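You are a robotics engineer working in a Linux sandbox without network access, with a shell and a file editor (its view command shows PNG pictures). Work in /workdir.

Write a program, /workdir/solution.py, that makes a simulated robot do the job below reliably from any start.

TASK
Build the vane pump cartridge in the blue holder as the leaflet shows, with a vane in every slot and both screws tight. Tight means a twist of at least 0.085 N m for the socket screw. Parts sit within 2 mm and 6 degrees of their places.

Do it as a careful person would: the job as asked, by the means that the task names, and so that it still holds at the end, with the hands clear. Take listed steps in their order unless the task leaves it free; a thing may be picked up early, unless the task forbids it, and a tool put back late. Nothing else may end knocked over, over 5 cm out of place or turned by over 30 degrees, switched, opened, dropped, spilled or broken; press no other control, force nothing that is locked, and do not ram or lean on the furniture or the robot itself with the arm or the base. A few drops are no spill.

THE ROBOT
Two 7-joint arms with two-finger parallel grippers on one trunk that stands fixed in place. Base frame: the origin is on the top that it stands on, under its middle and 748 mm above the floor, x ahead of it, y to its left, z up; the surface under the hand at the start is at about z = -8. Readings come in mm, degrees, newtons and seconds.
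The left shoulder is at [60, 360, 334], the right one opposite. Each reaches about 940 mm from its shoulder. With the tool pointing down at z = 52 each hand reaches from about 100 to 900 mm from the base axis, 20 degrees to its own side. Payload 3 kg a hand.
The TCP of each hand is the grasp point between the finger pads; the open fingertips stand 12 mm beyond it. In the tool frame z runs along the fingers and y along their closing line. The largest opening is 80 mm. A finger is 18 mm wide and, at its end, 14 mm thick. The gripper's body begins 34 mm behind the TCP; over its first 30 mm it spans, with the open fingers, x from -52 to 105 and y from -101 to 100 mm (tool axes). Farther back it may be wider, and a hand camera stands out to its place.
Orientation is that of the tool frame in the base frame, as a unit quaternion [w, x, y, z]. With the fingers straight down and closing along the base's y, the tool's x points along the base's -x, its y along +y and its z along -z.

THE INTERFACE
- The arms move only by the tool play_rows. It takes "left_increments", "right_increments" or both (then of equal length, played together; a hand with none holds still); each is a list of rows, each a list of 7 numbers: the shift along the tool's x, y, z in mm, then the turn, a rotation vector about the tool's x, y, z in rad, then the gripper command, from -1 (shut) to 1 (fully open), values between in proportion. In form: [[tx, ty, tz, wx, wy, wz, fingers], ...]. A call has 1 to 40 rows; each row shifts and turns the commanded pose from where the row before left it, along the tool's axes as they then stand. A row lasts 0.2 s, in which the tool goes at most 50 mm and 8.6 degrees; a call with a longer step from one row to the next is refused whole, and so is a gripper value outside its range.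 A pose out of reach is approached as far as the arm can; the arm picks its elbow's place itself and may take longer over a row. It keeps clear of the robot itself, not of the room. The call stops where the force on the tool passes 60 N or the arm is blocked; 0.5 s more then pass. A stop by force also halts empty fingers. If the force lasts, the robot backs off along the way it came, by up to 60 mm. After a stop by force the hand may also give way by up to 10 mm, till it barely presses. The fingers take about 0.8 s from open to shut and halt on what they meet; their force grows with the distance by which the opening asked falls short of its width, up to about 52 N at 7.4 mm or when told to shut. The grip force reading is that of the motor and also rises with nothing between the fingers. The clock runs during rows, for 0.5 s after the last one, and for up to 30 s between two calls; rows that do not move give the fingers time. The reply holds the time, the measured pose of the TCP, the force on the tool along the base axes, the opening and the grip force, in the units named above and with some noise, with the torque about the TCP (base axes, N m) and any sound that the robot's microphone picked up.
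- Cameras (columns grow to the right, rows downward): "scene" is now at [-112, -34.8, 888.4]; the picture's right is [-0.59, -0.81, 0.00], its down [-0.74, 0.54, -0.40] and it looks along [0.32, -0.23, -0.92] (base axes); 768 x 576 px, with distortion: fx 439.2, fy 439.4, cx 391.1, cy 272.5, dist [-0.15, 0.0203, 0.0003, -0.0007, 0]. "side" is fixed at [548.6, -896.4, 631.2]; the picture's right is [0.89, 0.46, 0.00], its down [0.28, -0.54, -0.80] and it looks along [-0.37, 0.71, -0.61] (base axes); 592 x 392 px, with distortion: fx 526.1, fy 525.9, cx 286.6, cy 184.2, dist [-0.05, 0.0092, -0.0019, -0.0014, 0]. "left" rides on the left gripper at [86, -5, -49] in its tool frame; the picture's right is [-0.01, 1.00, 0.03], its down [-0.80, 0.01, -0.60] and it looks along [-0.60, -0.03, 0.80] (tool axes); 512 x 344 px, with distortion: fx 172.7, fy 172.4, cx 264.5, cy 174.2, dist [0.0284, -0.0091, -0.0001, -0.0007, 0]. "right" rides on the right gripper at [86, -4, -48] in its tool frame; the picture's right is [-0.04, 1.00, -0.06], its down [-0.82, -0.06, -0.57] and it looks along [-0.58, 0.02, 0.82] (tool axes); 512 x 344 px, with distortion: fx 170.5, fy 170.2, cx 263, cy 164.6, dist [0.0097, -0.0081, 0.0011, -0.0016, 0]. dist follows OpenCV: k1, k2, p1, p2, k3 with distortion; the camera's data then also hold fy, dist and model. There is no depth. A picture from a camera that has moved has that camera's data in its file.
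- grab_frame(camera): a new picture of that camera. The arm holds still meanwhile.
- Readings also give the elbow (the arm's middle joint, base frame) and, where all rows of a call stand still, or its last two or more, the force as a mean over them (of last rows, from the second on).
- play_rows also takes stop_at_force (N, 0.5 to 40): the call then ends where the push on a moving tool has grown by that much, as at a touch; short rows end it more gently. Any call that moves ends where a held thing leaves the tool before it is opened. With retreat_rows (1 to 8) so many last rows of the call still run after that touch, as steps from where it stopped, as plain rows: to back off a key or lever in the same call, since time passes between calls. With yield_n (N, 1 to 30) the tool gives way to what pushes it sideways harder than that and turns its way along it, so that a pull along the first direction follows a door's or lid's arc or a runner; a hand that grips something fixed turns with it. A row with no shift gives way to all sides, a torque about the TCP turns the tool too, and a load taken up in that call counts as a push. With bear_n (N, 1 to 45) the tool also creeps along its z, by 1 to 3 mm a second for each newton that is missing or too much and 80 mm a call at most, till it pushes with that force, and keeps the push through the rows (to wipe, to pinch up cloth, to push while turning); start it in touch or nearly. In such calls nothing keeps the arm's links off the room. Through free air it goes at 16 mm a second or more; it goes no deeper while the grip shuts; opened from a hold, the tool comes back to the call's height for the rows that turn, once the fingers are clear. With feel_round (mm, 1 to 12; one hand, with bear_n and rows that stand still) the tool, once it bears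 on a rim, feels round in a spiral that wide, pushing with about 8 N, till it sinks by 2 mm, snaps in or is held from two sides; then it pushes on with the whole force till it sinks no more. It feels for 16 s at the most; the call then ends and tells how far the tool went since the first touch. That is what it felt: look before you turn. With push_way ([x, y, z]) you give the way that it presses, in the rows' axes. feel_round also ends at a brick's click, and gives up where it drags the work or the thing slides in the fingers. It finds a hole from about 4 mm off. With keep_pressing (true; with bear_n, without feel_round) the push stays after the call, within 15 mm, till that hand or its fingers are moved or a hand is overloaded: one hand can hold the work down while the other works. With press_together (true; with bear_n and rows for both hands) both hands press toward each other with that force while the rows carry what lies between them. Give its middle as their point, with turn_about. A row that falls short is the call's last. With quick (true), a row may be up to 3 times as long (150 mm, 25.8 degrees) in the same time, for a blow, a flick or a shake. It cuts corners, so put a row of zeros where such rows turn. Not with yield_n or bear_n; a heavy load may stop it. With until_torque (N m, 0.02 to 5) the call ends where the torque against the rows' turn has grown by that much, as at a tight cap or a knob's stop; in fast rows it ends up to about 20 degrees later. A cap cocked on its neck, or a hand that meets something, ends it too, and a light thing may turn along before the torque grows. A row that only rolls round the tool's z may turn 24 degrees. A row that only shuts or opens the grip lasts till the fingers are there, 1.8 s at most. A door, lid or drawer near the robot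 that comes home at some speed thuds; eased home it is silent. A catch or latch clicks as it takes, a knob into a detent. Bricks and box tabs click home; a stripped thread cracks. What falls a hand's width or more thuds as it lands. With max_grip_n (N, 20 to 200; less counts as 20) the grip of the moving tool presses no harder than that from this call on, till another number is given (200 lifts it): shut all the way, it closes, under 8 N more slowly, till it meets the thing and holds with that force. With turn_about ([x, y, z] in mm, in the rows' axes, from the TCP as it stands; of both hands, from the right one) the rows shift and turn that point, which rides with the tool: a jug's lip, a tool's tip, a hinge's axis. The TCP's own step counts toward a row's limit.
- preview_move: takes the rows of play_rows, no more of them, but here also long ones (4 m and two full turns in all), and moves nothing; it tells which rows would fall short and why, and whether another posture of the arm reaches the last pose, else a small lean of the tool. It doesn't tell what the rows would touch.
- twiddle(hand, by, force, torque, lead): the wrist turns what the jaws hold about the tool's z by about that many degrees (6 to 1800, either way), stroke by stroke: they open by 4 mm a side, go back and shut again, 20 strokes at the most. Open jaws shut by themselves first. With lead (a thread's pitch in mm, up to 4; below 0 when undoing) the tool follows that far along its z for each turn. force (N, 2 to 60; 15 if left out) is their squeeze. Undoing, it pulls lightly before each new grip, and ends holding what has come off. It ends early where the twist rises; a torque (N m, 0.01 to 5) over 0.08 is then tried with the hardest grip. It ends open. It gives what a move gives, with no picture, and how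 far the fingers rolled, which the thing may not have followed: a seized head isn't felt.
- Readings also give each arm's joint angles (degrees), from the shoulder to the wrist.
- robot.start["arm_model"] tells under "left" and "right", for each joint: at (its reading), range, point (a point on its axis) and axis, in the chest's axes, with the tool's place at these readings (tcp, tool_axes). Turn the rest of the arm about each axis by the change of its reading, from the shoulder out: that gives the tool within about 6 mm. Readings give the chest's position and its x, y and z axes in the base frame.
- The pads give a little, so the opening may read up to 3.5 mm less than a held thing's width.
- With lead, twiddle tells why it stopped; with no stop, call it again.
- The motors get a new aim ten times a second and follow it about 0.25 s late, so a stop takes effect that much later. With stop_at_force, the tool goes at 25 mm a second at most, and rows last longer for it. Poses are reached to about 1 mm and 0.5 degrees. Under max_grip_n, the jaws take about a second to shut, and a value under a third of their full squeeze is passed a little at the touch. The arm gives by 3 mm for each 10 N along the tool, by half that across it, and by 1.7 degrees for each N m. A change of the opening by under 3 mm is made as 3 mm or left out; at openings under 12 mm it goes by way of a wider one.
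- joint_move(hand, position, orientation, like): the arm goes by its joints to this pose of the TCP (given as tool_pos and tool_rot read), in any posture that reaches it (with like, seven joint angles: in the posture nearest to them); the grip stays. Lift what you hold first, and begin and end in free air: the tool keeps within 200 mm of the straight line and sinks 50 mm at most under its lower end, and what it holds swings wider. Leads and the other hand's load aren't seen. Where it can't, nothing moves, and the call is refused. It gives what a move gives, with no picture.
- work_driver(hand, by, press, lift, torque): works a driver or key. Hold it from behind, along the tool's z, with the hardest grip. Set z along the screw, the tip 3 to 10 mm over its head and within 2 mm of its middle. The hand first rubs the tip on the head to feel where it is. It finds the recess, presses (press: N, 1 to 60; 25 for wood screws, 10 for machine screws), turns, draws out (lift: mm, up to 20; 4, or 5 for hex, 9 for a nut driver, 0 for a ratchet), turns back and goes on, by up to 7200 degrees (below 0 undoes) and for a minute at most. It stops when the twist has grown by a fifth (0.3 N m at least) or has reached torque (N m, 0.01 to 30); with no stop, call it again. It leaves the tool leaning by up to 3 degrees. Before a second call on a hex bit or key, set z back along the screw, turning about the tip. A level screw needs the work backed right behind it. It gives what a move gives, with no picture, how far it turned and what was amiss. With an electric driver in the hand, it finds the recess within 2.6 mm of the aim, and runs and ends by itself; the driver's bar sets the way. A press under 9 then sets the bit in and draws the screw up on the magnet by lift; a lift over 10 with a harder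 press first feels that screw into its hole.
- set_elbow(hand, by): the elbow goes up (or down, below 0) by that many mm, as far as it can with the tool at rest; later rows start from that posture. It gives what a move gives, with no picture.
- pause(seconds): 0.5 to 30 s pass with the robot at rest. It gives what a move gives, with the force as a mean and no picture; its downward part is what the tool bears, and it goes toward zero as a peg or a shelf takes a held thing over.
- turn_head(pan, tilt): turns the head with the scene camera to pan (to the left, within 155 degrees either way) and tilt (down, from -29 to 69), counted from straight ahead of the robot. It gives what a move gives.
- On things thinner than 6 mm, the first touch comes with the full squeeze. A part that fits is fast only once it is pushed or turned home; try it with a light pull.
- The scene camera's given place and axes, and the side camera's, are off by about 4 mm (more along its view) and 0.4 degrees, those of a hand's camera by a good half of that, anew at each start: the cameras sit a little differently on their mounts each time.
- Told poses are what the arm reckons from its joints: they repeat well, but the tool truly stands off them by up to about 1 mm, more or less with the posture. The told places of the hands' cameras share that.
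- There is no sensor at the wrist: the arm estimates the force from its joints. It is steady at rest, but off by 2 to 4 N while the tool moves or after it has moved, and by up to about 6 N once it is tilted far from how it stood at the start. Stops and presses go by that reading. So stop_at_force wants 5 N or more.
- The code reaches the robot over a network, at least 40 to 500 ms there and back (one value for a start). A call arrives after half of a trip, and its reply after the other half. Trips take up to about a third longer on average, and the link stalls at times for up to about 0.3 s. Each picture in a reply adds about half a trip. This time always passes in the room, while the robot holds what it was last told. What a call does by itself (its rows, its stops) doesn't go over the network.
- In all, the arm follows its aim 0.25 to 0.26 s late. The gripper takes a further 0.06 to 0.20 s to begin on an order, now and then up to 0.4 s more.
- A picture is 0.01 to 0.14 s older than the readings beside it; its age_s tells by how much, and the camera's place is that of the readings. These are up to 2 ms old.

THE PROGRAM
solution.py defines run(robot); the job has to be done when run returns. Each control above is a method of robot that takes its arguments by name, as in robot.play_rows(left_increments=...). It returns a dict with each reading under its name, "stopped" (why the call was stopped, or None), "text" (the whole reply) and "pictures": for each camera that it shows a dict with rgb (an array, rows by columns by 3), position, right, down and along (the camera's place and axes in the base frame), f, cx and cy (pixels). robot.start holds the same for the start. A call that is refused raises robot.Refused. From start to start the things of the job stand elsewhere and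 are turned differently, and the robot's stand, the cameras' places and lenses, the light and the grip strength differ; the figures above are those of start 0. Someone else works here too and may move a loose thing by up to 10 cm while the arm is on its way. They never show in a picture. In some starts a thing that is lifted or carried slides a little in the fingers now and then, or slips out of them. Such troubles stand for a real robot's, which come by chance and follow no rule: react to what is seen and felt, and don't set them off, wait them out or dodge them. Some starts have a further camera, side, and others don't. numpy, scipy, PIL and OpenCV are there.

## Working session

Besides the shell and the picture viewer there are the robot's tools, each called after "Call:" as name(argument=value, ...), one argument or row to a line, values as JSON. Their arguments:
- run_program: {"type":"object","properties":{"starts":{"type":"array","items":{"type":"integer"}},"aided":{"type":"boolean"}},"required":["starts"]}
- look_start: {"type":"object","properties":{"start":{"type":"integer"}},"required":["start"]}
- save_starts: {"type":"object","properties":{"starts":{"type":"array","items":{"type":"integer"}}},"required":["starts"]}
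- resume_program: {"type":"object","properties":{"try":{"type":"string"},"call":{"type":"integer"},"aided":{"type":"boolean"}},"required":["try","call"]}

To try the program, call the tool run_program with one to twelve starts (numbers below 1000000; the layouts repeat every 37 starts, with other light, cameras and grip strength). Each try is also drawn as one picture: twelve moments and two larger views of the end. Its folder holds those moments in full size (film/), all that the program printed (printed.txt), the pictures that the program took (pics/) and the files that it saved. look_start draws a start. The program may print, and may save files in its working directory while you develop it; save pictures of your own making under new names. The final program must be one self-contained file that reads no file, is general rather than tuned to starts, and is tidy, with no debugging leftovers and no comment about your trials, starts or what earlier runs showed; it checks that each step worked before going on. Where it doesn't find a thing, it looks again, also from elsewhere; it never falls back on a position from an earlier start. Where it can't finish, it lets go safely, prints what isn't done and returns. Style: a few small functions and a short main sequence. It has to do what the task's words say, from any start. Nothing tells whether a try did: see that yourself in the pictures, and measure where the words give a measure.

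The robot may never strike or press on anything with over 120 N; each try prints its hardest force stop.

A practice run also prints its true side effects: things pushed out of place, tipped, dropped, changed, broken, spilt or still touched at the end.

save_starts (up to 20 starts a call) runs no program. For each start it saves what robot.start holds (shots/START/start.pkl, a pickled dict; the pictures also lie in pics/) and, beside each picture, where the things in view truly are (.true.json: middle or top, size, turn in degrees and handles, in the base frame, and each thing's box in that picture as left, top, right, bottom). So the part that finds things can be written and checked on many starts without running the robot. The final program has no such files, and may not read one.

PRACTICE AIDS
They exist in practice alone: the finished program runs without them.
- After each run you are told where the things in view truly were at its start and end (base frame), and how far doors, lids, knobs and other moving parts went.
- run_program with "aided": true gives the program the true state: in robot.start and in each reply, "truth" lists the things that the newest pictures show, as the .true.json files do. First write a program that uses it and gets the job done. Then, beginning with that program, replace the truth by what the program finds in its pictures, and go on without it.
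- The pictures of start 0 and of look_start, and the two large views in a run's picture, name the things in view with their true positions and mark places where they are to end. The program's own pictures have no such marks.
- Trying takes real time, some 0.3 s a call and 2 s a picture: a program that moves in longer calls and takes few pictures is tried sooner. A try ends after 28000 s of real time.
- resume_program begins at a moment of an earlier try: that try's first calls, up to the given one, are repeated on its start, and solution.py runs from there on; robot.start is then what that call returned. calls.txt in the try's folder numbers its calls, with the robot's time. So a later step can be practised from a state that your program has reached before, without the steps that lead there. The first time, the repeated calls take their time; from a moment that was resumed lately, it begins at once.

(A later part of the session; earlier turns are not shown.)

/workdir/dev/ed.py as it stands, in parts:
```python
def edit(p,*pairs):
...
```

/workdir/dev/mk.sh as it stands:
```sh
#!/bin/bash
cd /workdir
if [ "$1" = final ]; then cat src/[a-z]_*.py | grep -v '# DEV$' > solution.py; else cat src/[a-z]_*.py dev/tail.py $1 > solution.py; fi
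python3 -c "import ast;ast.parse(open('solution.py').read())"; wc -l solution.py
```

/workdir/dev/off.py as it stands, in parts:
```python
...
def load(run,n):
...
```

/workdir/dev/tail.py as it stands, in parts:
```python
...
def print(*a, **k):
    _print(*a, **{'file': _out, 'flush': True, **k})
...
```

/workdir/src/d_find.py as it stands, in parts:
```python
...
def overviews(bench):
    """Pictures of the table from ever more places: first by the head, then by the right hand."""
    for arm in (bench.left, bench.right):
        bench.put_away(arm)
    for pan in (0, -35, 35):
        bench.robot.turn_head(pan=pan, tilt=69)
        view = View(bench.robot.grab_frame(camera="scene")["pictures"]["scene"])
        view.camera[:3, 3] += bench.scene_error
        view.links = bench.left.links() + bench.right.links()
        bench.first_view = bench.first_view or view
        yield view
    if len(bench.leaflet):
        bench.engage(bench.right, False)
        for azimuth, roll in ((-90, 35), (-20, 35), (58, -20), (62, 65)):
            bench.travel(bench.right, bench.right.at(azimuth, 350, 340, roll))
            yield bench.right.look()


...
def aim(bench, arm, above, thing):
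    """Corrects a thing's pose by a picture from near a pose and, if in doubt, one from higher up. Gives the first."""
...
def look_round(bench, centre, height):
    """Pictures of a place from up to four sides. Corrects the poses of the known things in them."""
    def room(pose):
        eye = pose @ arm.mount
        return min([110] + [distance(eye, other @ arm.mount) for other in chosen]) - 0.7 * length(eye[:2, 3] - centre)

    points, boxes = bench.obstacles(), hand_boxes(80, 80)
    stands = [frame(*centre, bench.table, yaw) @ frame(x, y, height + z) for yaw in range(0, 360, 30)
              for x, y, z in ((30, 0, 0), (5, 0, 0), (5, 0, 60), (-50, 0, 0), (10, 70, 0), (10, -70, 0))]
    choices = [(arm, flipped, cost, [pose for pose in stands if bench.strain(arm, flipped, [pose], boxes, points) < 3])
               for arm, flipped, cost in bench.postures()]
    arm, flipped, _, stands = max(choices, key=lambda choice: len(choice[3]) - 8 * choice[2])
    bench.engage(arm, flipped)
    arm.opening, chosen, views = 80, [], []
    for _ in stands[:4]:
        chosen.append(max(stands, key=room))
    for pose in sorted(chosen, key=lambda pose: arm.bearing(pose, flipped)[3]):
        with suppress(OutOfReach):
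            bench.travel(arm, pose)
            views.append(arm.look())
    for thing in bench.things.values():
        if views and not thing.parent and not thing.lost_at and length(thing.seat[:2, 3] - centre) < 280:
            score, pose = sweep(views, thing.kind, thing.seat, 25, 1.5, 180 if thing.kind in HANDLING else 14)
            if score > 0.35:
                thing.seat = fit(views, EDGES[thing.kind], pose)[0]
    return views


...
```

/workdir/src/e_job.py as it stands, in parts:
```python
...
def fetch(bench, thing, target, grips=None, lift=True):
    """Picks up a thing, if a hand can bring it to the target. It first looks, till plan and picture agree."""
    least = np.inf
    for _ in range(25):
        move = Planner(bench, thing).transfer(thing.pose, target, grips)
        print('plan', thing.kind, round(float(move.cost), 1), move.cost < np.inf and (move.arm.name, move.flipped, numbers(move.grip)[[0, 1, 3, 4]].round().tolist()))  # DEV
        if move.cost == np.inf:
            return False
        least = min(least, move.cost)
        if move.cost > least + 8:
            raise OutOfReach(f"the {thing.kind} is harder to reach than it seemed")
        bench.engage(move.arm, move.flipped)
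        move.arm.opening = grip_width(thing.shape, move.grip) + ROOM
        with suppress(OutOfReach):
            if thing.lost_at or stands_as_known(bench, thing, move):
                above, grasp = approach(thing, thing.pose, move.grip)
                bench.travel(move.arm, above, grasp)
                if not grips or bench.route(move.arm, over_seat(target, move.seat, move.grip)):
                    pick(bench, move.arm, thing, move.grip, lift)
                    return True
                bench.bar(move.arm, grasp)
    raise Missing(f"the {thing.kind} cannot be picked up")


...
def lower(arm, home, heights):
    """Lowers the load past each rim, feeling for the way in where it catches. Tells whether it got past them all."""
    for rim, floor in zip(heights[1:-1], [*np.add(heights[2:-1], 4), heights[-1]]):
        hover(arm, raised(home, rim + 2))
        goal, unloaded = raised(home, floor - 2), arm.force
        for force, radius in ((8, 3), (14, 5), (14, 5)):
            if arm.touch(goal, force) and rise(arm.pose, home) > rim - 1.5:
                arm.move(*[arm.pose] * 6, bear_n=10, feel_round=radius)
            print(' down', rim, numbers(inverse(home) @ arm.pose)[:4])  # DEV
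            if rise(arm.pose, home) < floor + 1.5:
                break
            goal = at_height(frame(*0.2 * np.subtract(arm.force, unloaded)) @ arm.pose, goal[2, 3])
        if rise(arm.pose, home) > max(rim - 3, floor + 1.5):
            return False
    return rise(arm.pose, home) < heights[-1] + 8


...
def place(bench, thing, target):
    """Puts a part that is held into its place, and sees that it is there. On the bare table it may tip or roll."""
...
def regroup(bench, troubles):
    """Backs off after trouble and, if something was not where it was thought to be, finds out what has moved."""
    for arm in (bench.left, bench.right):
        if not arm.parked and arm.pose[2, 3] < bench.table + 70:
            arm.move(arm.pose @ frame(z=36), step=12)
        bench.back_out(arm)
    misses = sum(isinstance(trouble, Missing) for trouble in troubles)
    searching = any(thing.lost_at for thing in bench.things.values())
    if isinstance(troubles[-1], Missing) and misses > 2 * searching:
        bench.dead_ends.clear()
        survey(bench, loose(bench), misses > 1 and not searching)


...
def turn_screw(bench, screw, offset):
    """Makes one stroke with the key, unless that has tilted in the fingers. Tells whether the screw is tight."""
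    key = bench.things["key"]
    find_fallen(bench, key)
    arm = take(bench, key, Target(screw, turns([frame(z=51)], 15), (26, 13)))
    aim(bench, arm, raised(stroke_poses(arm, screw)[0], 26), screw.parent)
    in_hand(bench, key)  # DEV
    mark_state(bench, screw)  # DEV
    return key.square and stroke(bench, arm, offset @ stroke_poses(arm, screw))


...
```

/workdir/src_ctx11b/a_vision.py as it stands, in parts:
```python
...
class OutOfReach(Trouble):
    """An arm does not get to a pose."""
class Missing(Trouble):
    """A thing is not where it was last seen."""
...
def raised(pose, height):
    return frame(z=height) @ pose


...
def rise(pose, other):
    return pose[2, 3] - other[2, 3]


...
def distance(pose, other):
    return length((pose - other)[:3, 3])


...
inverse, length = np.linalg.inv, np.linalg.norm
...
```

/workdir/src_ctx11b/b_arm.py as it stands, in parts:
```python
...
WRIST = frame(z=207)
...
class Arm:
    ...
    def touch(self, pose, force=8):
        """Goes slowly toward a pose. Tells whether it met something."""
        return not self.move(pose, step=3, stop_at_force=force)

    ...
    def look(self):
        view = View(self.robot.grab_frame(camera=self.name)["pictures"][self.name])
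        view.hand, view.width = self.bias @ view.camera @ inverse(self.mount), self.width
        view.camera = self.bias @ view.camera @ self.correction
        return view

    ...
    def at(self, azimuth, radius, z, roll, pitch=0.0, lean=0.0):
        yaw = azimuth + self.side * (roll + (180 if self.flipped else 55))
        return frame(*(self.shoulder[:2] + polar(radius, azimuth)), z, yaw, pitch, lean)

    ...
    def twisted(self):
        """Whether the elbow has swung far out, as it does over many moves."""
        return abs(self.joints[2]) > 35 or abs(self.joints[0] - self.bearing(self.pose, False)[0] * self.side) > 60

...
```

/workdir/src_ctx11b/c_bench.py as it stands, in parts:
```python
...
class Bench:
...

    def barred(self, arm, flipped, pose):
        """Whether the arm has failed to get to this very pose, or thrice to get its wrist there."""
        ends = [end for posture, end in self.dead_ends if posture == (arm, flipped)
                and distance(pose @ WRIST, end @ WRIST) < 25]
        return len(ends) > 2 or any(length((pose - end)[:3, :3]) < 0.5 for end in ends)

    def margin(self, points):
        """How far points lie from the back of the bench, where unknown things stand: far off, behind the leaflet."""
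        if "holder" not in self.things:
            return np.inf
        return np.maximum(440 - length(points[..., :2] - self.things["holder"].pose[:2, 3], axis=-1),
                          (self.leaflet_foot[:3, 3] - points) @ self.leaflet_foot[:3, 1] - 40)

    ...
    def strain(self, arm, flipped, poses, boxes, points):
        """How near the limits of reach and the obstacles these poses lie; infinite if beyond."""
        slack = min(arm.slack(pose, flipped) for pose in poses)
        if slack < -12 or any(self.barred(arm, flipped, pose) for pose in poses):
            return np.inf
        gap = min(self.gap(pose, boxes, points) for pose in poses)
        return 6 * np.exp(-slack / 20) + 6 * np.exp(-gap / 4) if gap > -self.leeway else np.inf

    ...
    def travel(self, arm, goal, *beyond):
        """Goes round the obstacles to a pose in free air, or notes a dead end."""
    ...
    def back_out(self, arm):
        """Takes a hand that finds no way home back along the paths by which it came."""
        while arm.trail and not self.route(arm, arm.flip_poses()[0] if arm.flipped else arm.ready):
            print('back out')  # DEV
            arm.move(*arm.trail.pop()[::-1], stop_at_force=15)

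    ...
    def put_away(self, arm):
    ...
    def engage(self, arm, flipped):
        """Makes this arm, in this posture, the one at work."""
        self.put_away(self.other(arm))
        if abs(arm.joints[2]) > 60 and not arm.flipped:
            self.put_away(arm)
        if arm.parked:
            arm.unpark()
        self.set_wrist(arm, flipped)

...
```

Call:
run_program(
  starts=[259,261,265,269,270,272,273,275,277,282,285,291],
  aided=false,
)

```text
start 259: the program ran to its end; ended at 2512 s after 1415 calls; force stops 0; side effects: none; picture: runs/061_start259/film.png
truly, at the start (base frame, mm): notched port plate middle [58.0, -137.0, -1.0], turned 154.0 degrees; slotted rotor middle [173.0, -261.0, 4.0], turned 164.0 degrees; cam ring middle [218.0, -117.0, 4.0], turned 91.0 degrees; hubbed pressure plate middle [459.0, -220.0, 5.0], turned 108.0 degrees; vane middle [250.0, -468.0, 9.0], turned -103.0 degrees; vane middle [285.0, -476.0, 9.0], turned -103.0 degrees; vane middle [320.0, -484.0, 9.0], turned -103.0 degrees; vane middle [355.0, -492.0, 9.0], turned -103.0 degrees; vane middle [258.0, -433.0, 9.0], turned -103.0 degrees; vane middle [293.0, -441.0, 9.0], turned -103.0 degrees; vane middle [328.0, -449.0, 9.0], turned -107.0 degrees; vane middle [363.0, -457.0, 9.0], turned -103.0 degrees; dowel pin middle [399.0, -278.0, 20.0], turned -7.0 degrees; dowel pin middle [423.0, -301.0, 20.0], turned 116.0 degrees; socket screw middle [447.0, -325.0, 22.0], turned -147.0 degrees; socket screw middle [471.0, -349.0, 22.0], turned 71.0 degrees
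truly, at the end (base frame, mm): notched port plate middle [275.0, -218.0, 11.0], turned -52.0 degrees; slotted rotor middle [276.0, -218.0, 30.0], turned 127.0 degrees; cam ring middle [276.0, -218.0, 30.0], turned 128.0 degrees; hubbed pressure plate middle [276.0, -217.0, 55.0], turned 128.0 degrees; vane middle [268.0, -232.0, 30.0], turned 59.0 degrees; vane middle [279.0, -232.0, 30.0], turned 105.0 degrees; vane middle [263.0, -211.0, 30.0], turned 149.0 degrees; vane middle [290.0, -214.0, 30.0], turned -166.0 degrees; vane middle [272.0, -204.0, 30.0], turned -76.0 degrees; vane middle [287.0, -225.0, 30.0], turned 149.0 degrees; vane middle [261.0, -222.0, 30.0], turned -166.0 degrees; vane middle [283.0, -206.0, 30.0], turned -121.0 degrees; dowel pin middle [300.0, -222.0, 27.0], turned -16.0 degrees; dowel pin middle [251.0, -214.0, 27.0], turned 107.0 degrees; socket screw middle [260.0, -198.0, 34.0], turned -47.0 degrees; socket screw middle [291.0, -237.0, 34.0], turned 29.0 degrees
trouble: the port plate cannot be picked up

start 261: the program ran to its end; ended at 1825 s after 1199 calls; force stops 0; side effects: none; picture: runs/061_start261/film.png
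truly, at the start (base frame, mm): notched port plate middle [325.0, 318.0, -3.0], turned -130.0 degrees; slotted rotor middle [251.0, 133.0, 2.0], turned 165.0 degrees; cam ring middle [212.0, -64.0, 2.0], turned -16.0 degrees; hubbed pressure plate middle [332.0, 76.0, 3.0], turned -51.0 degrees; dowel pin middle [465.0, -101.0, 18.0], turned 109.0 degrees; dowel pin middle [455.0, -134.0, 18.0], turned 75.0 degrees; socket screw middle [446.0, -167.0, 21.0], turned 77.0 degrees; socket screw middle [437.0, -199.0, 21.0], turned 38.0 degrees; t-handle hex key middle [424.0, -244.0, 37.0], turned -16.0 degrees; leaflet middle [523.0, 153.0, 119.0], turned -84.0 degrees; pin block middle [445.0, -171.0, 4.0], turned -106.0 degrees; vane block middle [264.0, -193.0, -3.0], turned -44.0 degrees; marking blue bottle middle [766.0, -534.0, 67.0], turned -97.0 degrees
truly, at the end (base frame, mm): notched port plate middle [310.0, -22.0, 9.0], turned -88.0 degrees; slotted rotor middle [310.0, -23.0, 28.0], turned -177.0 degrees; cam ring middle [310.0, -22.0, 28.0], turned -87.0 degrees; hubbed pressure plate middle [311.0, -22.0, 53.0], turned -87.0 degrees; dowel pin middle [329.0, -40.0, 25.0], turned 141.0 degrees; socket screw middle [309.0, 2.0, 33.0], turned 64.0 degrees; socket screw middle [311.0, -47.0, 33.0], turned -10.0 degrees

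start 265: the program ran to its end; ended at 2320 s after 1222 calls; force stops 0; side effects: none; picture: runs/061_start265/film.png
truly, at the start (base frame, mm): notched port plate middle [282.0, 209.0, -1.0], turned -136.0 degrees; slotted rotor middle [147.0, -47.0, 4.0], turned 48.0 degrees; cam ring middle [387.0, 164.0, 4.0], turned 24.0 degrees; hubbed pressure plate middle [154.0, 214.0, 5.0], turned -83.0 degrees; vane middle [211.0, -86.0, 9.0], turned -175.0 degrees; vane middle [214.0, -122.0, 9.0], turned -175.0 degrees; vane middle [217.0, -158.0, 9.0], turned -175.0 degrees; vane middle [220.0, -193.0, 9.0], turned 4.0 degrees; vane middle [246.0, -83.0, 9.0], turned -175.0 degrees; vane middle [250.0, -118.0, 9.0], turned 5.0 degrees; vane middle [253.0, -154.0, 9.0], turned -175.0 degrees; vane middle [256.0, -190.0, 9.0], turned -175.0 degrees; dowel pin middle [375.0, -101.0, 20.0], turned -76.0 degrees; socket screw middle [395.0, -128.0, 23.0], turned 144.0 degrees; socket screw middle [415.0, -155.0, 23.0], turned -5.0 degrees; leaflet middle [586.0, 205.0, 119.0], turned -69.0 degrees
truly, at the end (base frame, mm): notched port plate middle [299.0, 20.0, 11.0], turned -86.0 degrees; slotted rotor middle [300.0, 20.0, 30.0], turned -176.0 degrees; cam ring middle [300.0, 20.0, 30.0], turned 93.0 degrees; hubbed pressure plate middle [300.0, 20.0, 55.0], turned 93.0 degrees; vane middle [286.0, 24.0, 30.0], turned 159.0 degrees; vane middle [293.0, 32.0, 30.0], turned -64.0 degrees; vane middle [287.0, 14.0, 30.0], turned -154.0 degrees; vane middle [314.0, 27.0, 30.0], turned 26.0 degrees; vane middle [314.0, 15.0, 30.0], turned 161.0 degrees; vane middle [306.0, 7.0, 30.0], turned 116.0 degrees; vane middle [304.0, 33.0, 30.0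], turned -109.0 degrees; vane middle [295.0, 7.0, 30.0], turned -108.0 degrees; dowel pin middle [318.0, 3.0, 27.0], turned -22.0 degrees; socket screw middle [298.0, 45.0, 35.0], turned 85.0 degrees; socket screw middle [301.0, -4.0, 35.0], turned -30.0 degrees
trouble: the cam ring slipped out of the fingers
trouble: the pressure plate is not where it was
trouble: the pressure plate slipped out of the fingers
trouble: the upturned pressure plate slipped out of the fingers

start 269: the program ran to its end; ended at 2372 s after 1223 calls; force stops 0; side effects: none; picture: runs/061_start269/film.png
truly, at the start (base frame, mm): notched port plate middle [96.0, 206.0, -1.0], turned 69.0 degrees; slotted rotor middle [208.0, 232.0, 4.0], turned -17.0 degrees; cam ring middle [249.0, 92.0, 4.0], turned 7.0 degrees; hubbed pressure plate middle [112.0, 53.0, 5.0], turned -170.0 degrees; vane middle [155.0, -131.0, 9.0], turned -170.0 degrees; vane middle [161.0, -167.0, 9.0], turned -170.0 degrees; vane middle [168.0, -202.0, 9.0], turned -171.0 degrees; vane middle [174.0, -238.0, 9.0], turned -170.0 degrees; vane middle [190.0, -125.0, 9.0], turned -169.0 degrees; vane middle [197.0, -160.0, 9.0], turned -170.0 degrees; vane middle [210.0, -231.0, 9.0], turned -170.0 degrees; dowel pin middle [406.0, -192.0, 20.0], turned 27.0 degrees; dowel pin middle [397.0, -225.0, 20.0], turned -82.0 degrees; socket screw middle [388.0, -258.0, 23.0], turned 42.0 degrees; socket screw middle [379.0, -291.0, 23.0], turned 139.0 degrees; t-handle hex key middle [367.0, -335.0, 39.0], turned -15.0 degrees
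truly, at the end (base frame, mm): notched port plate middle [283.0, -55.0, 11.0], turned -97.0 degrees; slotted rotor middle [284.0, -55.0, 30.0], turned -6.0 degrees; cam ring middle [283.0, -55.0, 30.0], turned 83.0 degrees; hubbed pressure plate middle [283.0, -55.0, 55.0], turned -97.0 degrees; vane middle [296.0, -62.0, 30.0], turned -29.0 degrees; vane middle [270.0, -59.0, 30.0], turned -164.0 degrees; vane middle [280.0, -41.0, 30.0], turned -74.0 degrees; vane middle [277.0, -67.0, 30.0], turned -120.0 degrees; vane middle [272.0, -48.0, 30.0], turned 152.0 degrees; vane middle [288.0, -68.0, 30.0], turned -74.0 degrees; vane middle [297.0, -51.0, 30.0], turned -164.0 degrees; socket screw middle [281.0, -79.0, 35.0], turned 42.0 degrees; socket screw middle [287.0, -30.0, 35.0], turned 103.0 degrees
trouble: the right hand was stopped on its way to [321. -83.  84.]
trouble: the key does not go into its place

start 270: the program ran to its end; ended at 2002 s after 1326 calls; force stops 0; side effects: none; picture: runs/061_start270/film.png
truly, at the start (base frame, mm): notched port plate middle [394.0, -50.0, 3.0], turned 13.0 degrees; slotted rotor middle [111.0, -175.0, 8.0], turned 130.0 degrees; cam ring middle [297.0, 7.0, 8.0], turned 155.0 degrees; hubbed pressure plate middle [157.0, 30.0, 9.0], turned 6.0 degrees; vane middle [334.0, -285.0, 13.0], turned -135.0 degrees; vane middle [359.0, -310.0, 13.0], turned -135.0 degrees; vane middle [385.0, -336.0, 13.0], turned -135.0 degrees; vane middle [410.0, -361.0, 13.0], turned -135.0 degrees; vane middle [360.0, -259.0, 13.0], turned -135.0 degrees; vane middle [385.0, -285.0, 13.0], turned -135.0 degrees; vane middle [410.0, -311.0, 13.0], turned -135.0 degrees; vane middle [436.0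, -336.0, 13.0], turned 44.0 degrees; dowel pin middle [402.0, -170.0, 24.0], turned -68.0 degrees; dowel pin middle [431.0, -188.0, 24.0], turned -11.0 degrees; socket screw middle [460.0, -206.0, 26.0], turned -2.0 degrees; socket screw middle [488.0, -224.0, 26.0], turned -9.0 degrees
truly, at the end (base frame, mm): notched port plate middle [270.0, -138.0, 15.0], turned -47.0 degrees; slotted rotor middle [271.0, -138.0, 34.0], turned 43.0 degrees; cam ring middle [270.0, -138.0, 34.0], turned 133.0 degrees; hubbed pressure plate middle [271.0, -138.0, 59.0], turned -46.0 degrees; vane middle [258.0, -132.0, 34.0], turned 155.0 degrees; vane middle [264.0, -153.0, 34.0], turned -115.0 degrees; vane middle [266.0, -125.0, 34.0], turned -70.0 degrees; vane middle [276.0, -125.0, 34.0], turned -115.0 degrees; vane middle [283.0, -144.0, 34.0], turned 155.0 degrees; vane middle [255.0, -143.0, 34.0], turned -160.0 degrees; vane middle [275.0, -151.0, 34.0], turned -70.0 degrees; vane middle [283.0, -133.0, 34.0], turned 20.0 degrees; dowel pin middle [245.0, -136.0, 31.0], turned -174.0 degrees; dowel pin middle [296.0, -139.0, 31.0], turned -24.0 degrees; socket screw middle [254.0, -120.0, 38.0], turned -76.0 degrees; socket screw middle [287.0, -156.0, 38.0], turned 94.0 degrees
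trouble: the key does not go into its place

start 272: the program ran to its end; ended at 1616 s after 980 calls; force stops 0; side effects: none; picture: runs/061_start272/film.png
truly, at the start (base frame, mm): notched port plate middle [314.0, 120.0, 1.0], turned -65.0 degrees; slotted rotor middle [53.0, 100.0, 6.0], turned 20.0 degrees; cam ring middle [185.0, 1.0, 6.0], turned -50.0 degrees; hubbed pressure plate middle [452.0, 75.0, 7.0], turned -128.0 degrees; dowel pin middle [432.0, -150.0, 22.0], turned -24.0 degrees; dowel pin middle [424.0, -183.0, 22.0], turned -21.0 degrees; socket screw middle [416.0, -217.0, 24.0], turned 111.0 degrees; socket screw middle [408.0, -250.0, 24.0], turned 135.0 degrees; t-handle hex key middle [397.0, -294.0, 41.0], turned -14.0 degrees; leaflet middle [645.0, 11.0, 124.0], turned -85.0 degrees; pin block middle [415.0, -220.0, 7.0], turned -104.0 degrees; marking blue bottle middle [737.0, -481.0, 71.0], turned -103.0 degrees
truly, at the end (base frame, mm): notched port plate middle [303.0, -15.0, 13.0], turned -92.0 degrees; slotted rotor middle [303.0, -15.0, 32.0], turned -91.0 degrees; cam ring middle [304.0, -15.0, 32.0], turned -92.0 degrees; hubbed pressure plate middle [304.0, -15.0, 57.0], turned -91.0 degrees; socket screw middle [304.0, 10.0, 36.0], turned 60.0 degrees; socket screw middle [303.0, -40.0, 36.0], turned 119.0 degrees

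start 273: the program ran to its end; ended at 1640 s after 968 calls; force stops 0; side effects: none; picture: runs/061_start273/film.png
truly, at the start (base frame, mm): notched port plate middle [305.0, -70.0, 2.0], turned -163.0 degrees; slotted rotor middle [162.0, -211.0, 7.0], turned 107.0 degrees; cam ring middle [166.0, 25.0, 7.0], turned 125.0 degrees; hubbed pressure plate middle [218.0, 151.0, 8.0], turned 52.0 degrees; vane middle [198.0, -297.0, 12.0], turned -127.0 degrees; vane middle [227.0, -318.0, 12.0], turned -127.0 degrees; vane middle [256.0, -340.0, 12.0], turned -127.0 degrees; vane middle [285.0, -362.0, 12.0], turned -127.0 degrees; vane middle [220.0, -268.0, 12.0], turned -127.0 degrees; vane middle [249.0, -290.0, 12.0], turned -127.0 degrees; vane middle [277.0, -311.0, 12.0], turned -127.0 degrees; vane middle [306.0, -333.0, 12.0], turned -127.0 degrees; dowel pin middle [348.0, -219.0, 23.0], turned 162.0 degrees; dowel pin middle [377.0, -237.0, 23.0], turned -3.0 degrees; socket screw middle [406.0, -254.0, 26.0], turned -170.0 degrees; socket screw middle [435.0, -272.0, 26.0], turned 35.0 degrees
truly, at the end (base frame, mm): notched port plate middle [225.0, -136.0, 14.0], turned -52.0 degrees; slotted rotor middle [226.0, -136.0, 33.0], turned 39.0 degrees; cam ring middle [225.0, -136.0, 33.0], turned 128.0 degrees; hubbed pressure plate middle [225.0, -135.0, 58.0], turned -52.0 degrees; vane middle [211.0, -140.0, 33.0], turned -163.0 degrees; vane middle [230.0, -149.0, 33.0], turned -73.0 degrees; vane middle [222.0, -122.0, 33.0], turned -74.0 degrees; vane middle [239.0, -132.0, 33.0], turned -164.0 degrees; vane middle [213.0, -129.0, 33.0], turned 151.0 degrees; socket screw middle [210.0, -116.0, 37.0], turned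 148.0 degrees; socket screw middle [241.0, -155.0, 37.0], turned 142.0 degrees

start 275: the program ran to its end; ended at 1999 s after 1094 calls; force stops 0; side effects: none; picture: runs/061_start275/film.png
truly, at the start (base frame, mm): notched port plate middle [457.0, -27.0, -1.0], turned 28.0 degrees; slotted rotor middle [170.0, 82.0, 4.0], turned 42.0 degrees; cam ring middle [213.0, -34.0, 4.0], turned 80.0 degrees; hubbed pressure plate middle [374.0, 146.0, 5.0], turned 67.0 degrees; vane middle [256.0, -223.0, 9.0], turned 157.0 degrees; vane middle [242.0, -256.0, 9.0], turned 157.0 degrees; vane middle [228.0, -290.0, 9.0], turned 157.0 degrees; vane middle [213.0, -323.0, 9.0], turned 157.0 degrees; vane middle [289.0, -237.0, 9.0], turned 157.0 degrees; vane middle [275.0, -271.0, 9.0], turned 157.0 degrees; vane middle [261.0, -304.0, 9.0], turned 157.0 degrees; vane middle [247.0, -337.0, 9.0], turned 157.0 degrees; dowel pin middle [407.0, -159.0, 20.0], turned -112.0 degrees; dowel pin middle [406.0, -193.0, 20.0], turned -105.0 degrees; socket screw middle [404.0, -227.0, 23.0], turned 109.0 degrees; socket screw middle [403.0, -261.0, 23.0], turned -125.0 degrees
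truly, at the end (base frame, mm): notched port plate middle [314.0, -42.0, 11.0], turned -86.0 degrees; cam ring middle [314.0, -42.0, 30.0], turned 94.0 degrees; hubbed pressure plate middle [315.0, -42.0, 55.0], turned 94.0 degrees; vane middle [329.0, -47.0, 30.0], turned 160.0 degrees; vane middle [307.0, -29.0, 30.0], turned -63.0 degrees; vane middle [318.0, -29.0, 30.0], turned -109.0 degrees; vane middle [310.0, -55.0, 30.0], turned -108.0 degrees; vane middle [301.0, -38.0, 30.0], turned 162.0 degrees; vane middle [302.0, -48.0, 30.0], turned -154.0 degrees; vane middle [320.0, -54.0, 30.0], turned -65.0 degrees; vane middle [326.0, -36.0, 30.0], turned -152.0 degrees; dowel pin middle [333.0, -59.0, 27.0], turned -51.0 degrees; dowel pin middle [296.0, -25.0, 27.0], turned 2.0 degrees; socket screw middle [312.0, -17.0, 35.0], turned 87.0 degrees; socket screw middle [316.0, -66.0, 35.0], turned -176.0 degrees
trouble: the key does not go into its place

start 277: the program ran to its end; ended at 2044 s after 1197 calls; force stops 0; side effects: none; picture: runs/061_start277/film.png
truly, at the start (base frame, mm): notched port plate middle [84.0, -179.0, 2.0], turned 112.0 degrees; slotted rotor middle [350.0, -28.0, 6.0], turned 140.0 degrees; cam ring middle [168.0, 73.0, 7.0], turned 119.0 degrees; hubbed pressure plate middle [418.0, -47.0, 8.0], turned 107.0 degrees; vane middle [234.0, -285.0, 11.0], turned -159.0 degrees; vane middle [247.0, -319.0, 11.0], turned -159.0 degrees; dowel pin middle [443.0, -216.0, 23.0], turned 98.0 degrees; dowel pin middle [438.0, -250.0, 23.0], turned 19.0 degrees; socket screw middle [432.0, -283.0, 25.0], turned -45.0 degrees; socket screw middle [427.0, -317.0, 25.0], turned 55.0 degrees; leaflet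 middle [623.0, -177.0, 123.0], turned -90.0 degrees; t-handle hex key middle [420.0, -362.0, 42.0], turned -9.0 degrees; pin block middle [432.0, -287.0, 8.0], turned -99.0 degrees
truly, at the end (base frame, mm): notched port plate middle [283.0, -133.0, 14.0], turned -88.0 degrees; slotted rotor middle [283.0, -134.0, 32.0], turned -87.0 degrees; cam ring middle [283.0, -133.0, 33.0], turned 92.0 degrees; hubbed pressure plate middle [283.0, -133.0, 58.0], turned 92.0 degrees; vane middle [270.0, -129.0, 32.0], turned 159.0 degrees; dowel pin middle [301.0, -151.0, 30.0], turned -162.0 degrees; dowel pin middle [265.0, -115.0, 30.0], turned 105.0 degrees; socket screw middle [284.0, -158.0, 37.0], turned -105.0 degrees; socket screw middle [282.0, -109.0, 37.0], turned 9.0 degrees
trouble: the vane is harder to reach than it seemed

start 282: the program ran to its end; ended at 2037 s after 1210 calls; force stops 0; side effects: none; picture: runs/061_start282/film.png
truly, at the start (base frame, mm): notched port plate middle [407.0, -75.0, 0.0], turned -140.0 degrees; slotted rotor middle [224.0, 201.0, 5.0], turned -99.0 degrees; cam ring middle [326.0, 144.0, 5.0], turned -136.0 degrees; hubbed pressure plate middle [371.0, 367.0, 6.0], turned 51.0 degrees; dowel pin middle [381.0, -137.0, 21.0], turned -125.0 degrees; dowel pin middle [370.0, -169.0, 21.0], turned -168.0 degrees; socket screw middle [359.0, -202.0, 24.0], turned -104.0 degrees; socket screw middle [348.0, -234.0, 24.0], turned -54.0 degrees; leaflet middle [582.0, 24.0, 120.0], turned -87.0 degrees; t-handle hex key middle [333.0, -277.0, 40.0], turned -19.0 degrees; marking blue bottle middle [638.0, -558.0, 71.0], turned -132.0 degrees; pin block middle [358.0, -205.0, 7.0], turned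 -109.0 degrees
truly, at the end (base frame, mm): notched port plate middle [252.0, 8.0, 12.0], turned -96.0 degrees; slotted rotor middle [252.0, 7.0, 31.0], turned -6.0 degrees; cam ring middle [253.0, 8.0, 31.0], turned -96.0 degrees; hubbed pressure plate middle [253.0, 8.0, 56.0], turned -96.0 degrees; dowel pin middle [237.0, 28.0, 28.0], turned -68.0 degrees; dowel pin middle [268.0, -12.0, 28.0], turned -155.0 degrees; socket screw middle [255.0, 32.0, 36.0], turned -116.0 degrees; socket screw middle [250.0, -17.0, 36.0], turned -97.0 degrees
trouble: the rotor slipped out of the fingers
trouble: the rotor slipped out of the fingers
trouble: the vane slipped out of the fingers

start 285: the program ran to its end; ended at 3566 s after 2074 calls; force stops 0; side effects: none; picture: runs/061_start285/film.png
truly, at the start (base frame, mm): notched port plate middle [120.0, 240.0, 0.0], turned 116.0 degrees; slotted rotor middle [412.0, -17.0, 4.0], turned -94.0 degrees; cam ring middle [262.0, 98.0, 5.0], turned -155.0 degrees; hubbed pressure plate middle [386.0, 192.0, 6.0], turned -132.0 degrees; vane middle [169.0, -196.0, 9.0], turned -168.0 degrees; vane middle [177.0, -231.0, 9.0], turned -168.0 degrees; vane middle [205.0, -188.0, 9.0], turned -168.0 degrees; vane middle [220.0, -259.0, 9.0], turned -168.0 degrees; vane middle [227.0, -294.0, 9.0], turned -168.0 degrees; dowel pin middle [359.0, -148.0, 21.0], turned 120.0 degrees; dowel pin middle [369.0, -180.0, 21.0], turned 128.0 degrees; socket screw middle [380.0, -213.0, 23.0], turned 99.0 degrees; socket screw middle [390.0, -245.0, 23.0], turned 21.0 degrees; leaflet middle [631.0, 91.0, 136.0], turned -86.0 degrees; t-handle hex key middle [404.0, -289.0, 40.0], turned 17.0 degrees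; pin block middle [381.0, -216.0, 6.0], turned -73.0 degrees
truly, at the end (base frame, mm): notched port plate middle [295.0, -39.0, 12.0], turned -86.0 degrees; slotted rotor middle [295.0, -40.0, 30.0], turned 5.0 degrees; cam ring middle [295.0, -40.0, 31.0], turned 94.0 degrees; hubbed pressure plate middle [295.0, -40.0, 55.0], turned -86.0 degrees; vane middle [280.0, -35.0, 30.0], turned 162.0 degrees; vane middle [288.0, -27.0, 30.0], turned -63.0 degrees; vane middle [311.0, -44.0, 30.0], turned 164.0 degrees; vane middle [307.0, -33.0, 30.0], turned -153.0 degrees; vane middle [299.0, -26.0, 30.0], turned -108.0 degrees; socket screw middle [293.0, -15.0, 35.0], turned 22.0 degrees; socket screw middle [297.0, -64.0, 35.0], turned -52.0 degrees
trouble: the port plate is harder to reach than it seemed
trouble: the port plate cannot be picked up
trouble: the port plate is harder to reach than it seemed
trouble: the port plate cannot be picked up
trouble: the port plate is harder to reach than it seemed
trouble: the port plate cannot be picked up
trouble: the port plate is harder to reach than it seemed

start 291: the program ran to its end; ended at 1826 s after 1285 calls; force stops 0; side effects: none; picture: runs/061_start291/film.png
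truly, at the start (base frame, mm): notched port plate middle [216.0, -257.0, -2.0], turned -157.0 degrees; slotted rotor middle [128.0, -94.0, 3.0], turned -28.0 degrees; cam ring middle [400.0, -29.0, 3.0], turned -48.0 degrees; hubbed pressure plate middle [319.0, -40.0, 4.0], turned 116.0 degrees; vane middle [311.0, -432.0, 8.0], turned -125.0 degrees; vane middle [341.0, -453.0, 8.0], turned 54.0 degrees; vane middle [302.0, -382.0, 8.0], turned -125.0 degrees; vane middle [332.0, -403.0, 8.0], turned -125.0 degrees; vane middle [361.0, -423.0, 8.0], turned -125.0 degrees; dowel pin middle [429.0, -166.0, 19.0], turned -11.0 degrees; dowel pin middle [444.0, -197.0, 19.0], turned -108.0 degrees; socket screw middle [458.0, -228.0, 21.0], turned -67.0 degrees; socket screw middle [473.0, -258.0, 21.0], turned 55.0 degrees; leaflet middle [512.0, 77.0, 128.0], turned -41.0 degrees; t-handle hex key middle [493.0, -300.0, 38.0], turned 25.0 degrees; vane block middle [336.0, -428.0, -2.0], turned -35.0 degrees
truly, at the end (base frame, mm): notched port plate middle [289.0, -177.0, 10.0], turned -46.0 degrees; slotted rotor middle [290.0, -177.0, 29.0], turned -135.0 degrees; cam ring middle [290.0, -176.0, 29.0], turned -46.0 degrees; hubbed pressure plate middle [290.0, -176.0, 54.0], turned 134.0 degrees; vane middle [295.0, -190.0, 29.0], turned -68.0 degrees; dowel pin middle [265.0, -175.0, 26.0], turned -84.0 degrees; dowel pin middle [315.0, -178.0, 26.0], turned 180.0 degrees; socket screw middle [272.0, -159.0, 33.0], turned -102.0 degrees; socket screw middle [307.0, -194.0, 33.0], turned 7.0 degrees
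trouble: the right hand finds no way to [ 273. -160.  161.]
trouble: the right hand finds no way to [ 273. -160.  161.]
trouble: the right hand finds no way to [ 273. -160.  161.]
```

View /workdir/runs/061_start282/film.png

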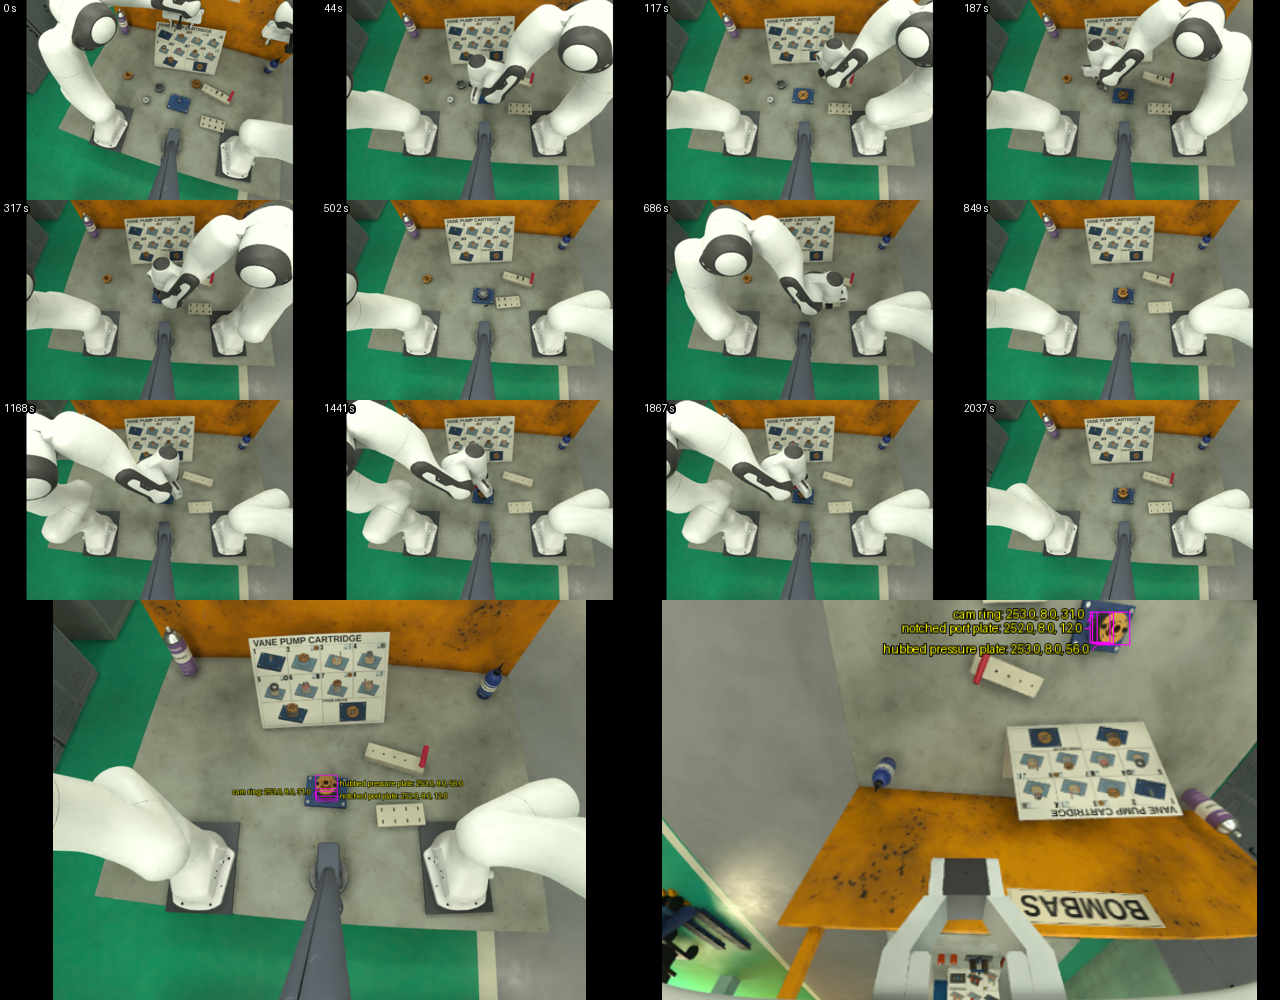

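```bash
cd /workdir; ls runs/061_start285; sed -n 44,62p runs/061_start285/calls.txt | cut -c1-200
```

```text
calls.txt
film
film.png
pics
printed.txt
solution.py
44 60.4 s preview_move
45 60.6 s preview_move
46 60.9 s preview_move
47 61.2 s preview_move
48 61.4 s preview_move
49 61.6 s preview_move
50 61.8 s preview_move
51 62.0 s preview_move
52 62.3 s preview_move
53 63.3 s preview_move
54 63.5 s preview_move
55 63.7 s preview_move
56 63.9 s preview_move
57 64.1 s preview_move
58 68.6 s play_rows
59 68.8 s grab_frame
60 69.1 s preview_move
61 69.3 s preview_move
62 69.5 s preview_move
```

```bash
cd /workdir; cat > dev/m2.py <<'E'
import sys,cv2,numpy as np,glob,json,re
tiles=[]
for d in sorted(glob.glob(f'/workdir/runs/{sys.argv[1]}_*')):
    fs=sorted([f for f in glob.glob(d+'/pics/*.png') if 'scene' not in f and 'side' not in f],key=lambda f:int(f.split('/')[-1].split('_')[0]))
    area=[]
    for f in fs:
        im=cv2.imread(f)[150:300,200:330].astype(float)+1; b,g,r=np.moveaxis(im,-1,0)
        area.append(((r>1.5*b)&(g>1.15*b)&(r<1.9*g)).mean())
    print(d[-3:],len(fs),fs[-1].split('/')[-1],[(fs[i].split('/')[-1][:-4],round(a,2)) for i,a in enumerate(map(float,area)) if a>0.3][-5:])
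E
python3 dev/m2.py 061 | cut -c1-200
```

```text
259 136 1471_right.png [('000_left', 0.51)]
261 71 1250_right.png [('000_left', 0.76), ('000_right', 0.59), ('055_right', 0.33), ('439_left', 0.31)]
265 90 1277_left.png [('000_left', 0.59), ('000_right', 0.64), ('055_right', 0.35), ('556_left', 0.39)]
269 74 1276_left.png [('000_left', 0.77), ('000_right', 0.56), ('076_right', 0.37), ('416_left', 0.3)]
270 78 1382_right.png []
272 68 1032_left.png [('000_left', 0.45), ('000_right', 0.66), ('413_left', 0.44)]
273 70 1014_left.png [('000_left', 0.47), ('063_left', 0.39), ('435_right', 0.51), ('446_right', 0.38)]
275 75 1148_left.png [('000_left', 0.6), ('000_right', 0.49), ('451_left', 0.3)]
277 85 1245_right.png [('000_right', 0.41), ('073_left', 0.31), ('126_left', 0.43), ('527_left', 0.45)]
282 95 1262_left.png [('000_left', 0.46), ('000_right', 0.86), ('054_right', 0.49), ('600_left', 0.35)]
285 185 2132_left.png [('000_right', 0.46), ('1071_left', 0.32), ('1080_left', 0.49), ('1422_left', 0.5), ('1433_left', 0.37)]
291 79 1331_left.png [('049_left', 0.35), ('060_left', 0.45), ('449_left', 0.5)]
```

```bash
cd /workdir; cat > dev/m2.py <<'E'
import sys,cv2,numpy as np,glob,json,re
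# for each try: the last hand picture over the holder in which the ring's top is not yet covered by brass
ends={259:(276,-218,42),261:(310,-22,40),265:(300,20,42),269:(283,-55,42),270:(270,-138,46),272:(303,-15,44),273:(225,-136,45),275:(314,-42,42),277:(283,-133,45),282:(253,8,43),285:(295,-40,43),291:(290,-176,41)}
if len(sys.argv)>2: ends=eval(sys.argv[2])
tiles=[]
for n,c in ends.items():
    d=f'/workdir/runs/{sys.argv[1]}_start{n}'
    fs=sorted([f for f in glob.glob(d+'/pics/*.png') if 'scene' not in f and 'side' not in f],key=lambda f:int(f.split('/')[-1].split('_')[0]))
    best=None
    for f in fs:
        j=json.load(open(f[:-3]+'json'));R=np.array([j['right'],j['down'],j['along']]);p=np.array(j['position'])
        if np.linalg.norm(p-c)>150: continue
        g=np.moveaxis(np.mgrid[36:-36:300j,36:-36:300j,0:1],0,-1)[:,:,0]+c
        q=(g-p)@R.T;u=(q[...,:2]/q[...,2:]*j.get('f',j.get('fx'))+[j['cx'],j['cy']]).astype('f4')
        im=cv2.remap(cv2.imread(f),u[...,0],u[...,1],cv2.INTER_CUBIC)
        b,gr,r=np.moveaxis(im[90:210,90:210]+1.,-1,0)
        if ((r>1.4*b)).mean()<0.25 and im[90:210,90:210].min(-1).mean()>40: best=im,f
    im,f=best;cv2.putText(im,f'{n} {f.split("/")[-1][:-4]}',(3,16),0,0.55,(0,255,255),2);tiles.append(im)
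tiles+=[tiles[0]*0]*(-len(tiles)%4)
cv2.imwrite('/workdir/out/m2.png',np.vstack([np.hstack(tiles[i:i+4]) for i in range(0,len(tiles),4)]))
E
python3 dev/m2.py 061
```

```text
(no output)
```

View /workdir/out/m2.png

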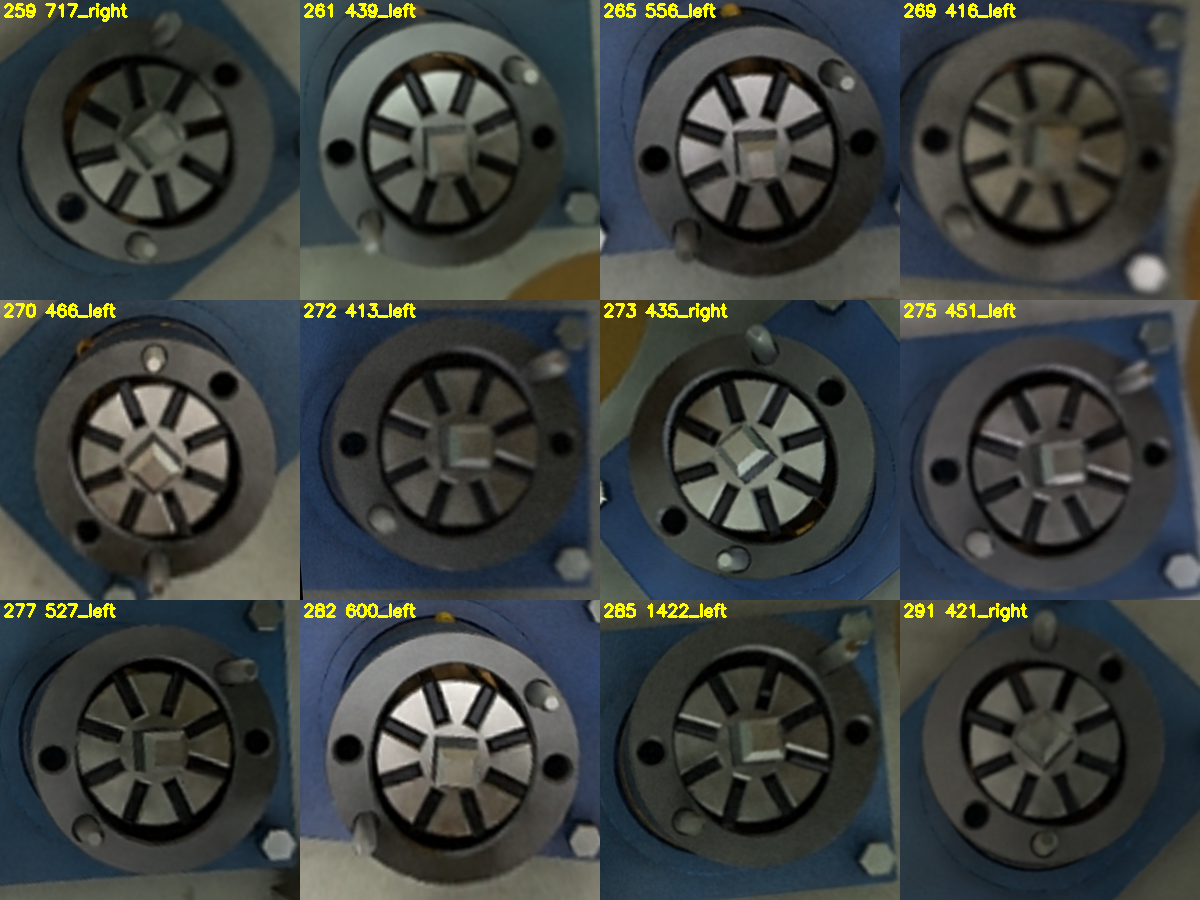

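```bash
cd /workdir; grep -n -B8 -m2 "key does not go" runs/060_start207/out.txt | cut -c1-110; for d in runs/060_*; do echo -n "${d##*start}: "; tail -9 $d/out.txt | sed -n '/ locate pin/,$p' | grep -E "down|top" | sed -E 's/ +/ /g;s/down 22//;s/(top -?[0-9]+\.[0-9])[0-9]+/\1/' | tr '\n' ' '; tail -9 $d/out.txt | grep tip | tail -1; done
```

```text
185-#781 tip [3.4 3.9] 0.9
186- mark holder 0.5 [ 0.3 -0.  -0. ]
187- mark pressure plate 0.75 [ 0.1 -0.   0.3]
188-#785 tip [3.5 3.8] 0.87
189- locate pin block 0.85 0.88 moved [ 0.5 -1.1  0.1  0.2]
190- down 22 [-2.1  0.2 20.1 -0.1]
191- down 22 [-2.2  0.1 20.  -0.1]
192- down 22 [-1.6  0.5 20.1 -0.1]
193:trouble: the key does not go into its place
194-#802 tip [4.1 2. ] 0.9
195- mark holder 0.49 [-0.4 -0.2 -0.1]
196- mark pressure plate 0.73 [-0.1 -0.   0. ]
197-#805 tip [4. 2.] 0.88
198- locate pin block 0.83 0.88 moved [ 0.4 -0.5 -0.  -0.1]
199- down 22 [-1.9  0.3 20.1  0.2]
200- down 22 [-2.1 -0.3 20.1  0.2]
201- down 22 [-1.9  0.1 20.1  0.2]
202:trouble: the key does not go into its place
168:   [ 0.2 0.4 2.8 -0.3]  top 0.9 #1084 tip [-1.4  0.2] 0.93
202:   [ 0.1 0.2 2.9 -0.1]  top 0.8 #1236 tip [-0.6 -1. ] 0.79
207:   [-0.1 -0.3 3.1 0. ]  top 0.8 #1325 tip [ 1.  -0.2] 0.86
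213:   [-1.6 -2.1 -0.1 -1.1]  top 1.6 #1309 tip [1.9 0.2] 0.87
218:   [ 1.1 -0.1 3.9 0.2]  top 1.0 #1143 tip [-1.  -1.3] 0.89
223:   [0.1 0.5 2.6 0. ]  top 0.6 #1119 tip [1.6 0.7] 0.87
229:   [ 0.3 -0.6 2.8 0. ]  top 1.4 #1312 tip [2.1 0.4] 0.88
230:   [-0.4 0.1 3.3 -0.3]  top 0.2 #1070 tip [-0.   0.3] 0.87
237:   [ 0.2 -0. 3.7 0.2]  top 1.3 #1165 tip [3.7 0.3] 0.88
243:   [-2.4 -0.5 2.7 0.2]  top 0.9 #1081 tip [-1.1 -0.2] 0.92
247:   [-0.1 -0.1 2.7 -0.4]  top 0.2 #967 tip [1.6 0.8] 0.89
256:   [-0.2 0.1 2.6 -0.4]  top 2.1 #1348 tip [ 1.1 -0.1] 0.84
```

```bash
cd /workdir/dev; cat > e1.py <<'E'
from ed import edit
edit('src/c_bench.py',
(('    def barred(self','    def margin(self'),'''    def doubt(self, arm, flipped, pose):
        """A cost for the dead ends near a pose: infinite for one at this very pose, or three with this wrist place."""
        near = [end for posture, end in self.dead_ends if posture == (arm, flipped) and distance(pose, end) < 60]
        alike = [end for end in near if distance(pose @ WRIST, end @ WRIST) < 25]
        return np.inf if len(alike) > 2 or any(length((pose - end)[:3, :3]) < 0.5 for end in alike) else len(near) / 2

'''),
('''        if slack < -12 or any(self.barred(arm, flipped, pose) for pose in poses):
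            return np.inf
''','''        if slack < -12:
            return np.inf
        doubt = max(self.doubt(arm, flipped, pose) for pose in poses)
'''),
('return 6 * np.exp(-slack / 20)','return doubt + 6 * np.exp(-slack / 20)'))
edit('src/d_find.py',
('''            bench.travel(bench.right, bench.right.at(azimuth, 350, 340, roll))
            yield bench.right.look()
''','''            with suppress(OutOfReach):
                bench.travel(bench.right, bench.right.at(azimuth, 350, 340, roll))
                yield bench.right.look()
'''))
edit('src/e_job.py',
('raise Missing(f"the {thing.kind} cannot be picked up")','raise OutOfReach(f"the {thing.kind} cannot be picked up")'),
('''        for force, radius in ((8, 3), (14, 5), (14, 5)):
            if arm.touch(goal, force) and rise(arm.pose, home) > rim - 1.5:''',
'''        for force, depth, radius in ((8, 1.5, 3), (14, 3.5, 5), (14, 3.5, 5)):
            if arm.touch(goal, force) and rise(arm.pose, home) > rim - depth:'''),
('''        bench.back_out(arm)
''','''        bench.back_out(arm)
        if isinstance(troubles[-1], OutOfReach) and arm.twisted() and not arm.flipped:
            bench.put_away(arm)
'''),
('''    aim(bench, arm, raised(stroke_poses''','''    if arm.parked:
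        bench.engage(arm, False)
    aim(bench, arm, raised(stroke_poses'''))
E
python3 e1.py; cd ..; grep -n barred src/*.py; cat dev/x3.py; dev/mk.sh dev/x3.py
```

```text
src/e_job.py:114:    """Weighs the ways to pick up a thing and to put it down. A way that is barred costs infinitely much."""
# stop after the next successful install
_mark = mark_state
def mark_state(b, thing):
    _mark(b, thing)
    if thing: raise SystemError('dev stop')
1994 solution.py
```

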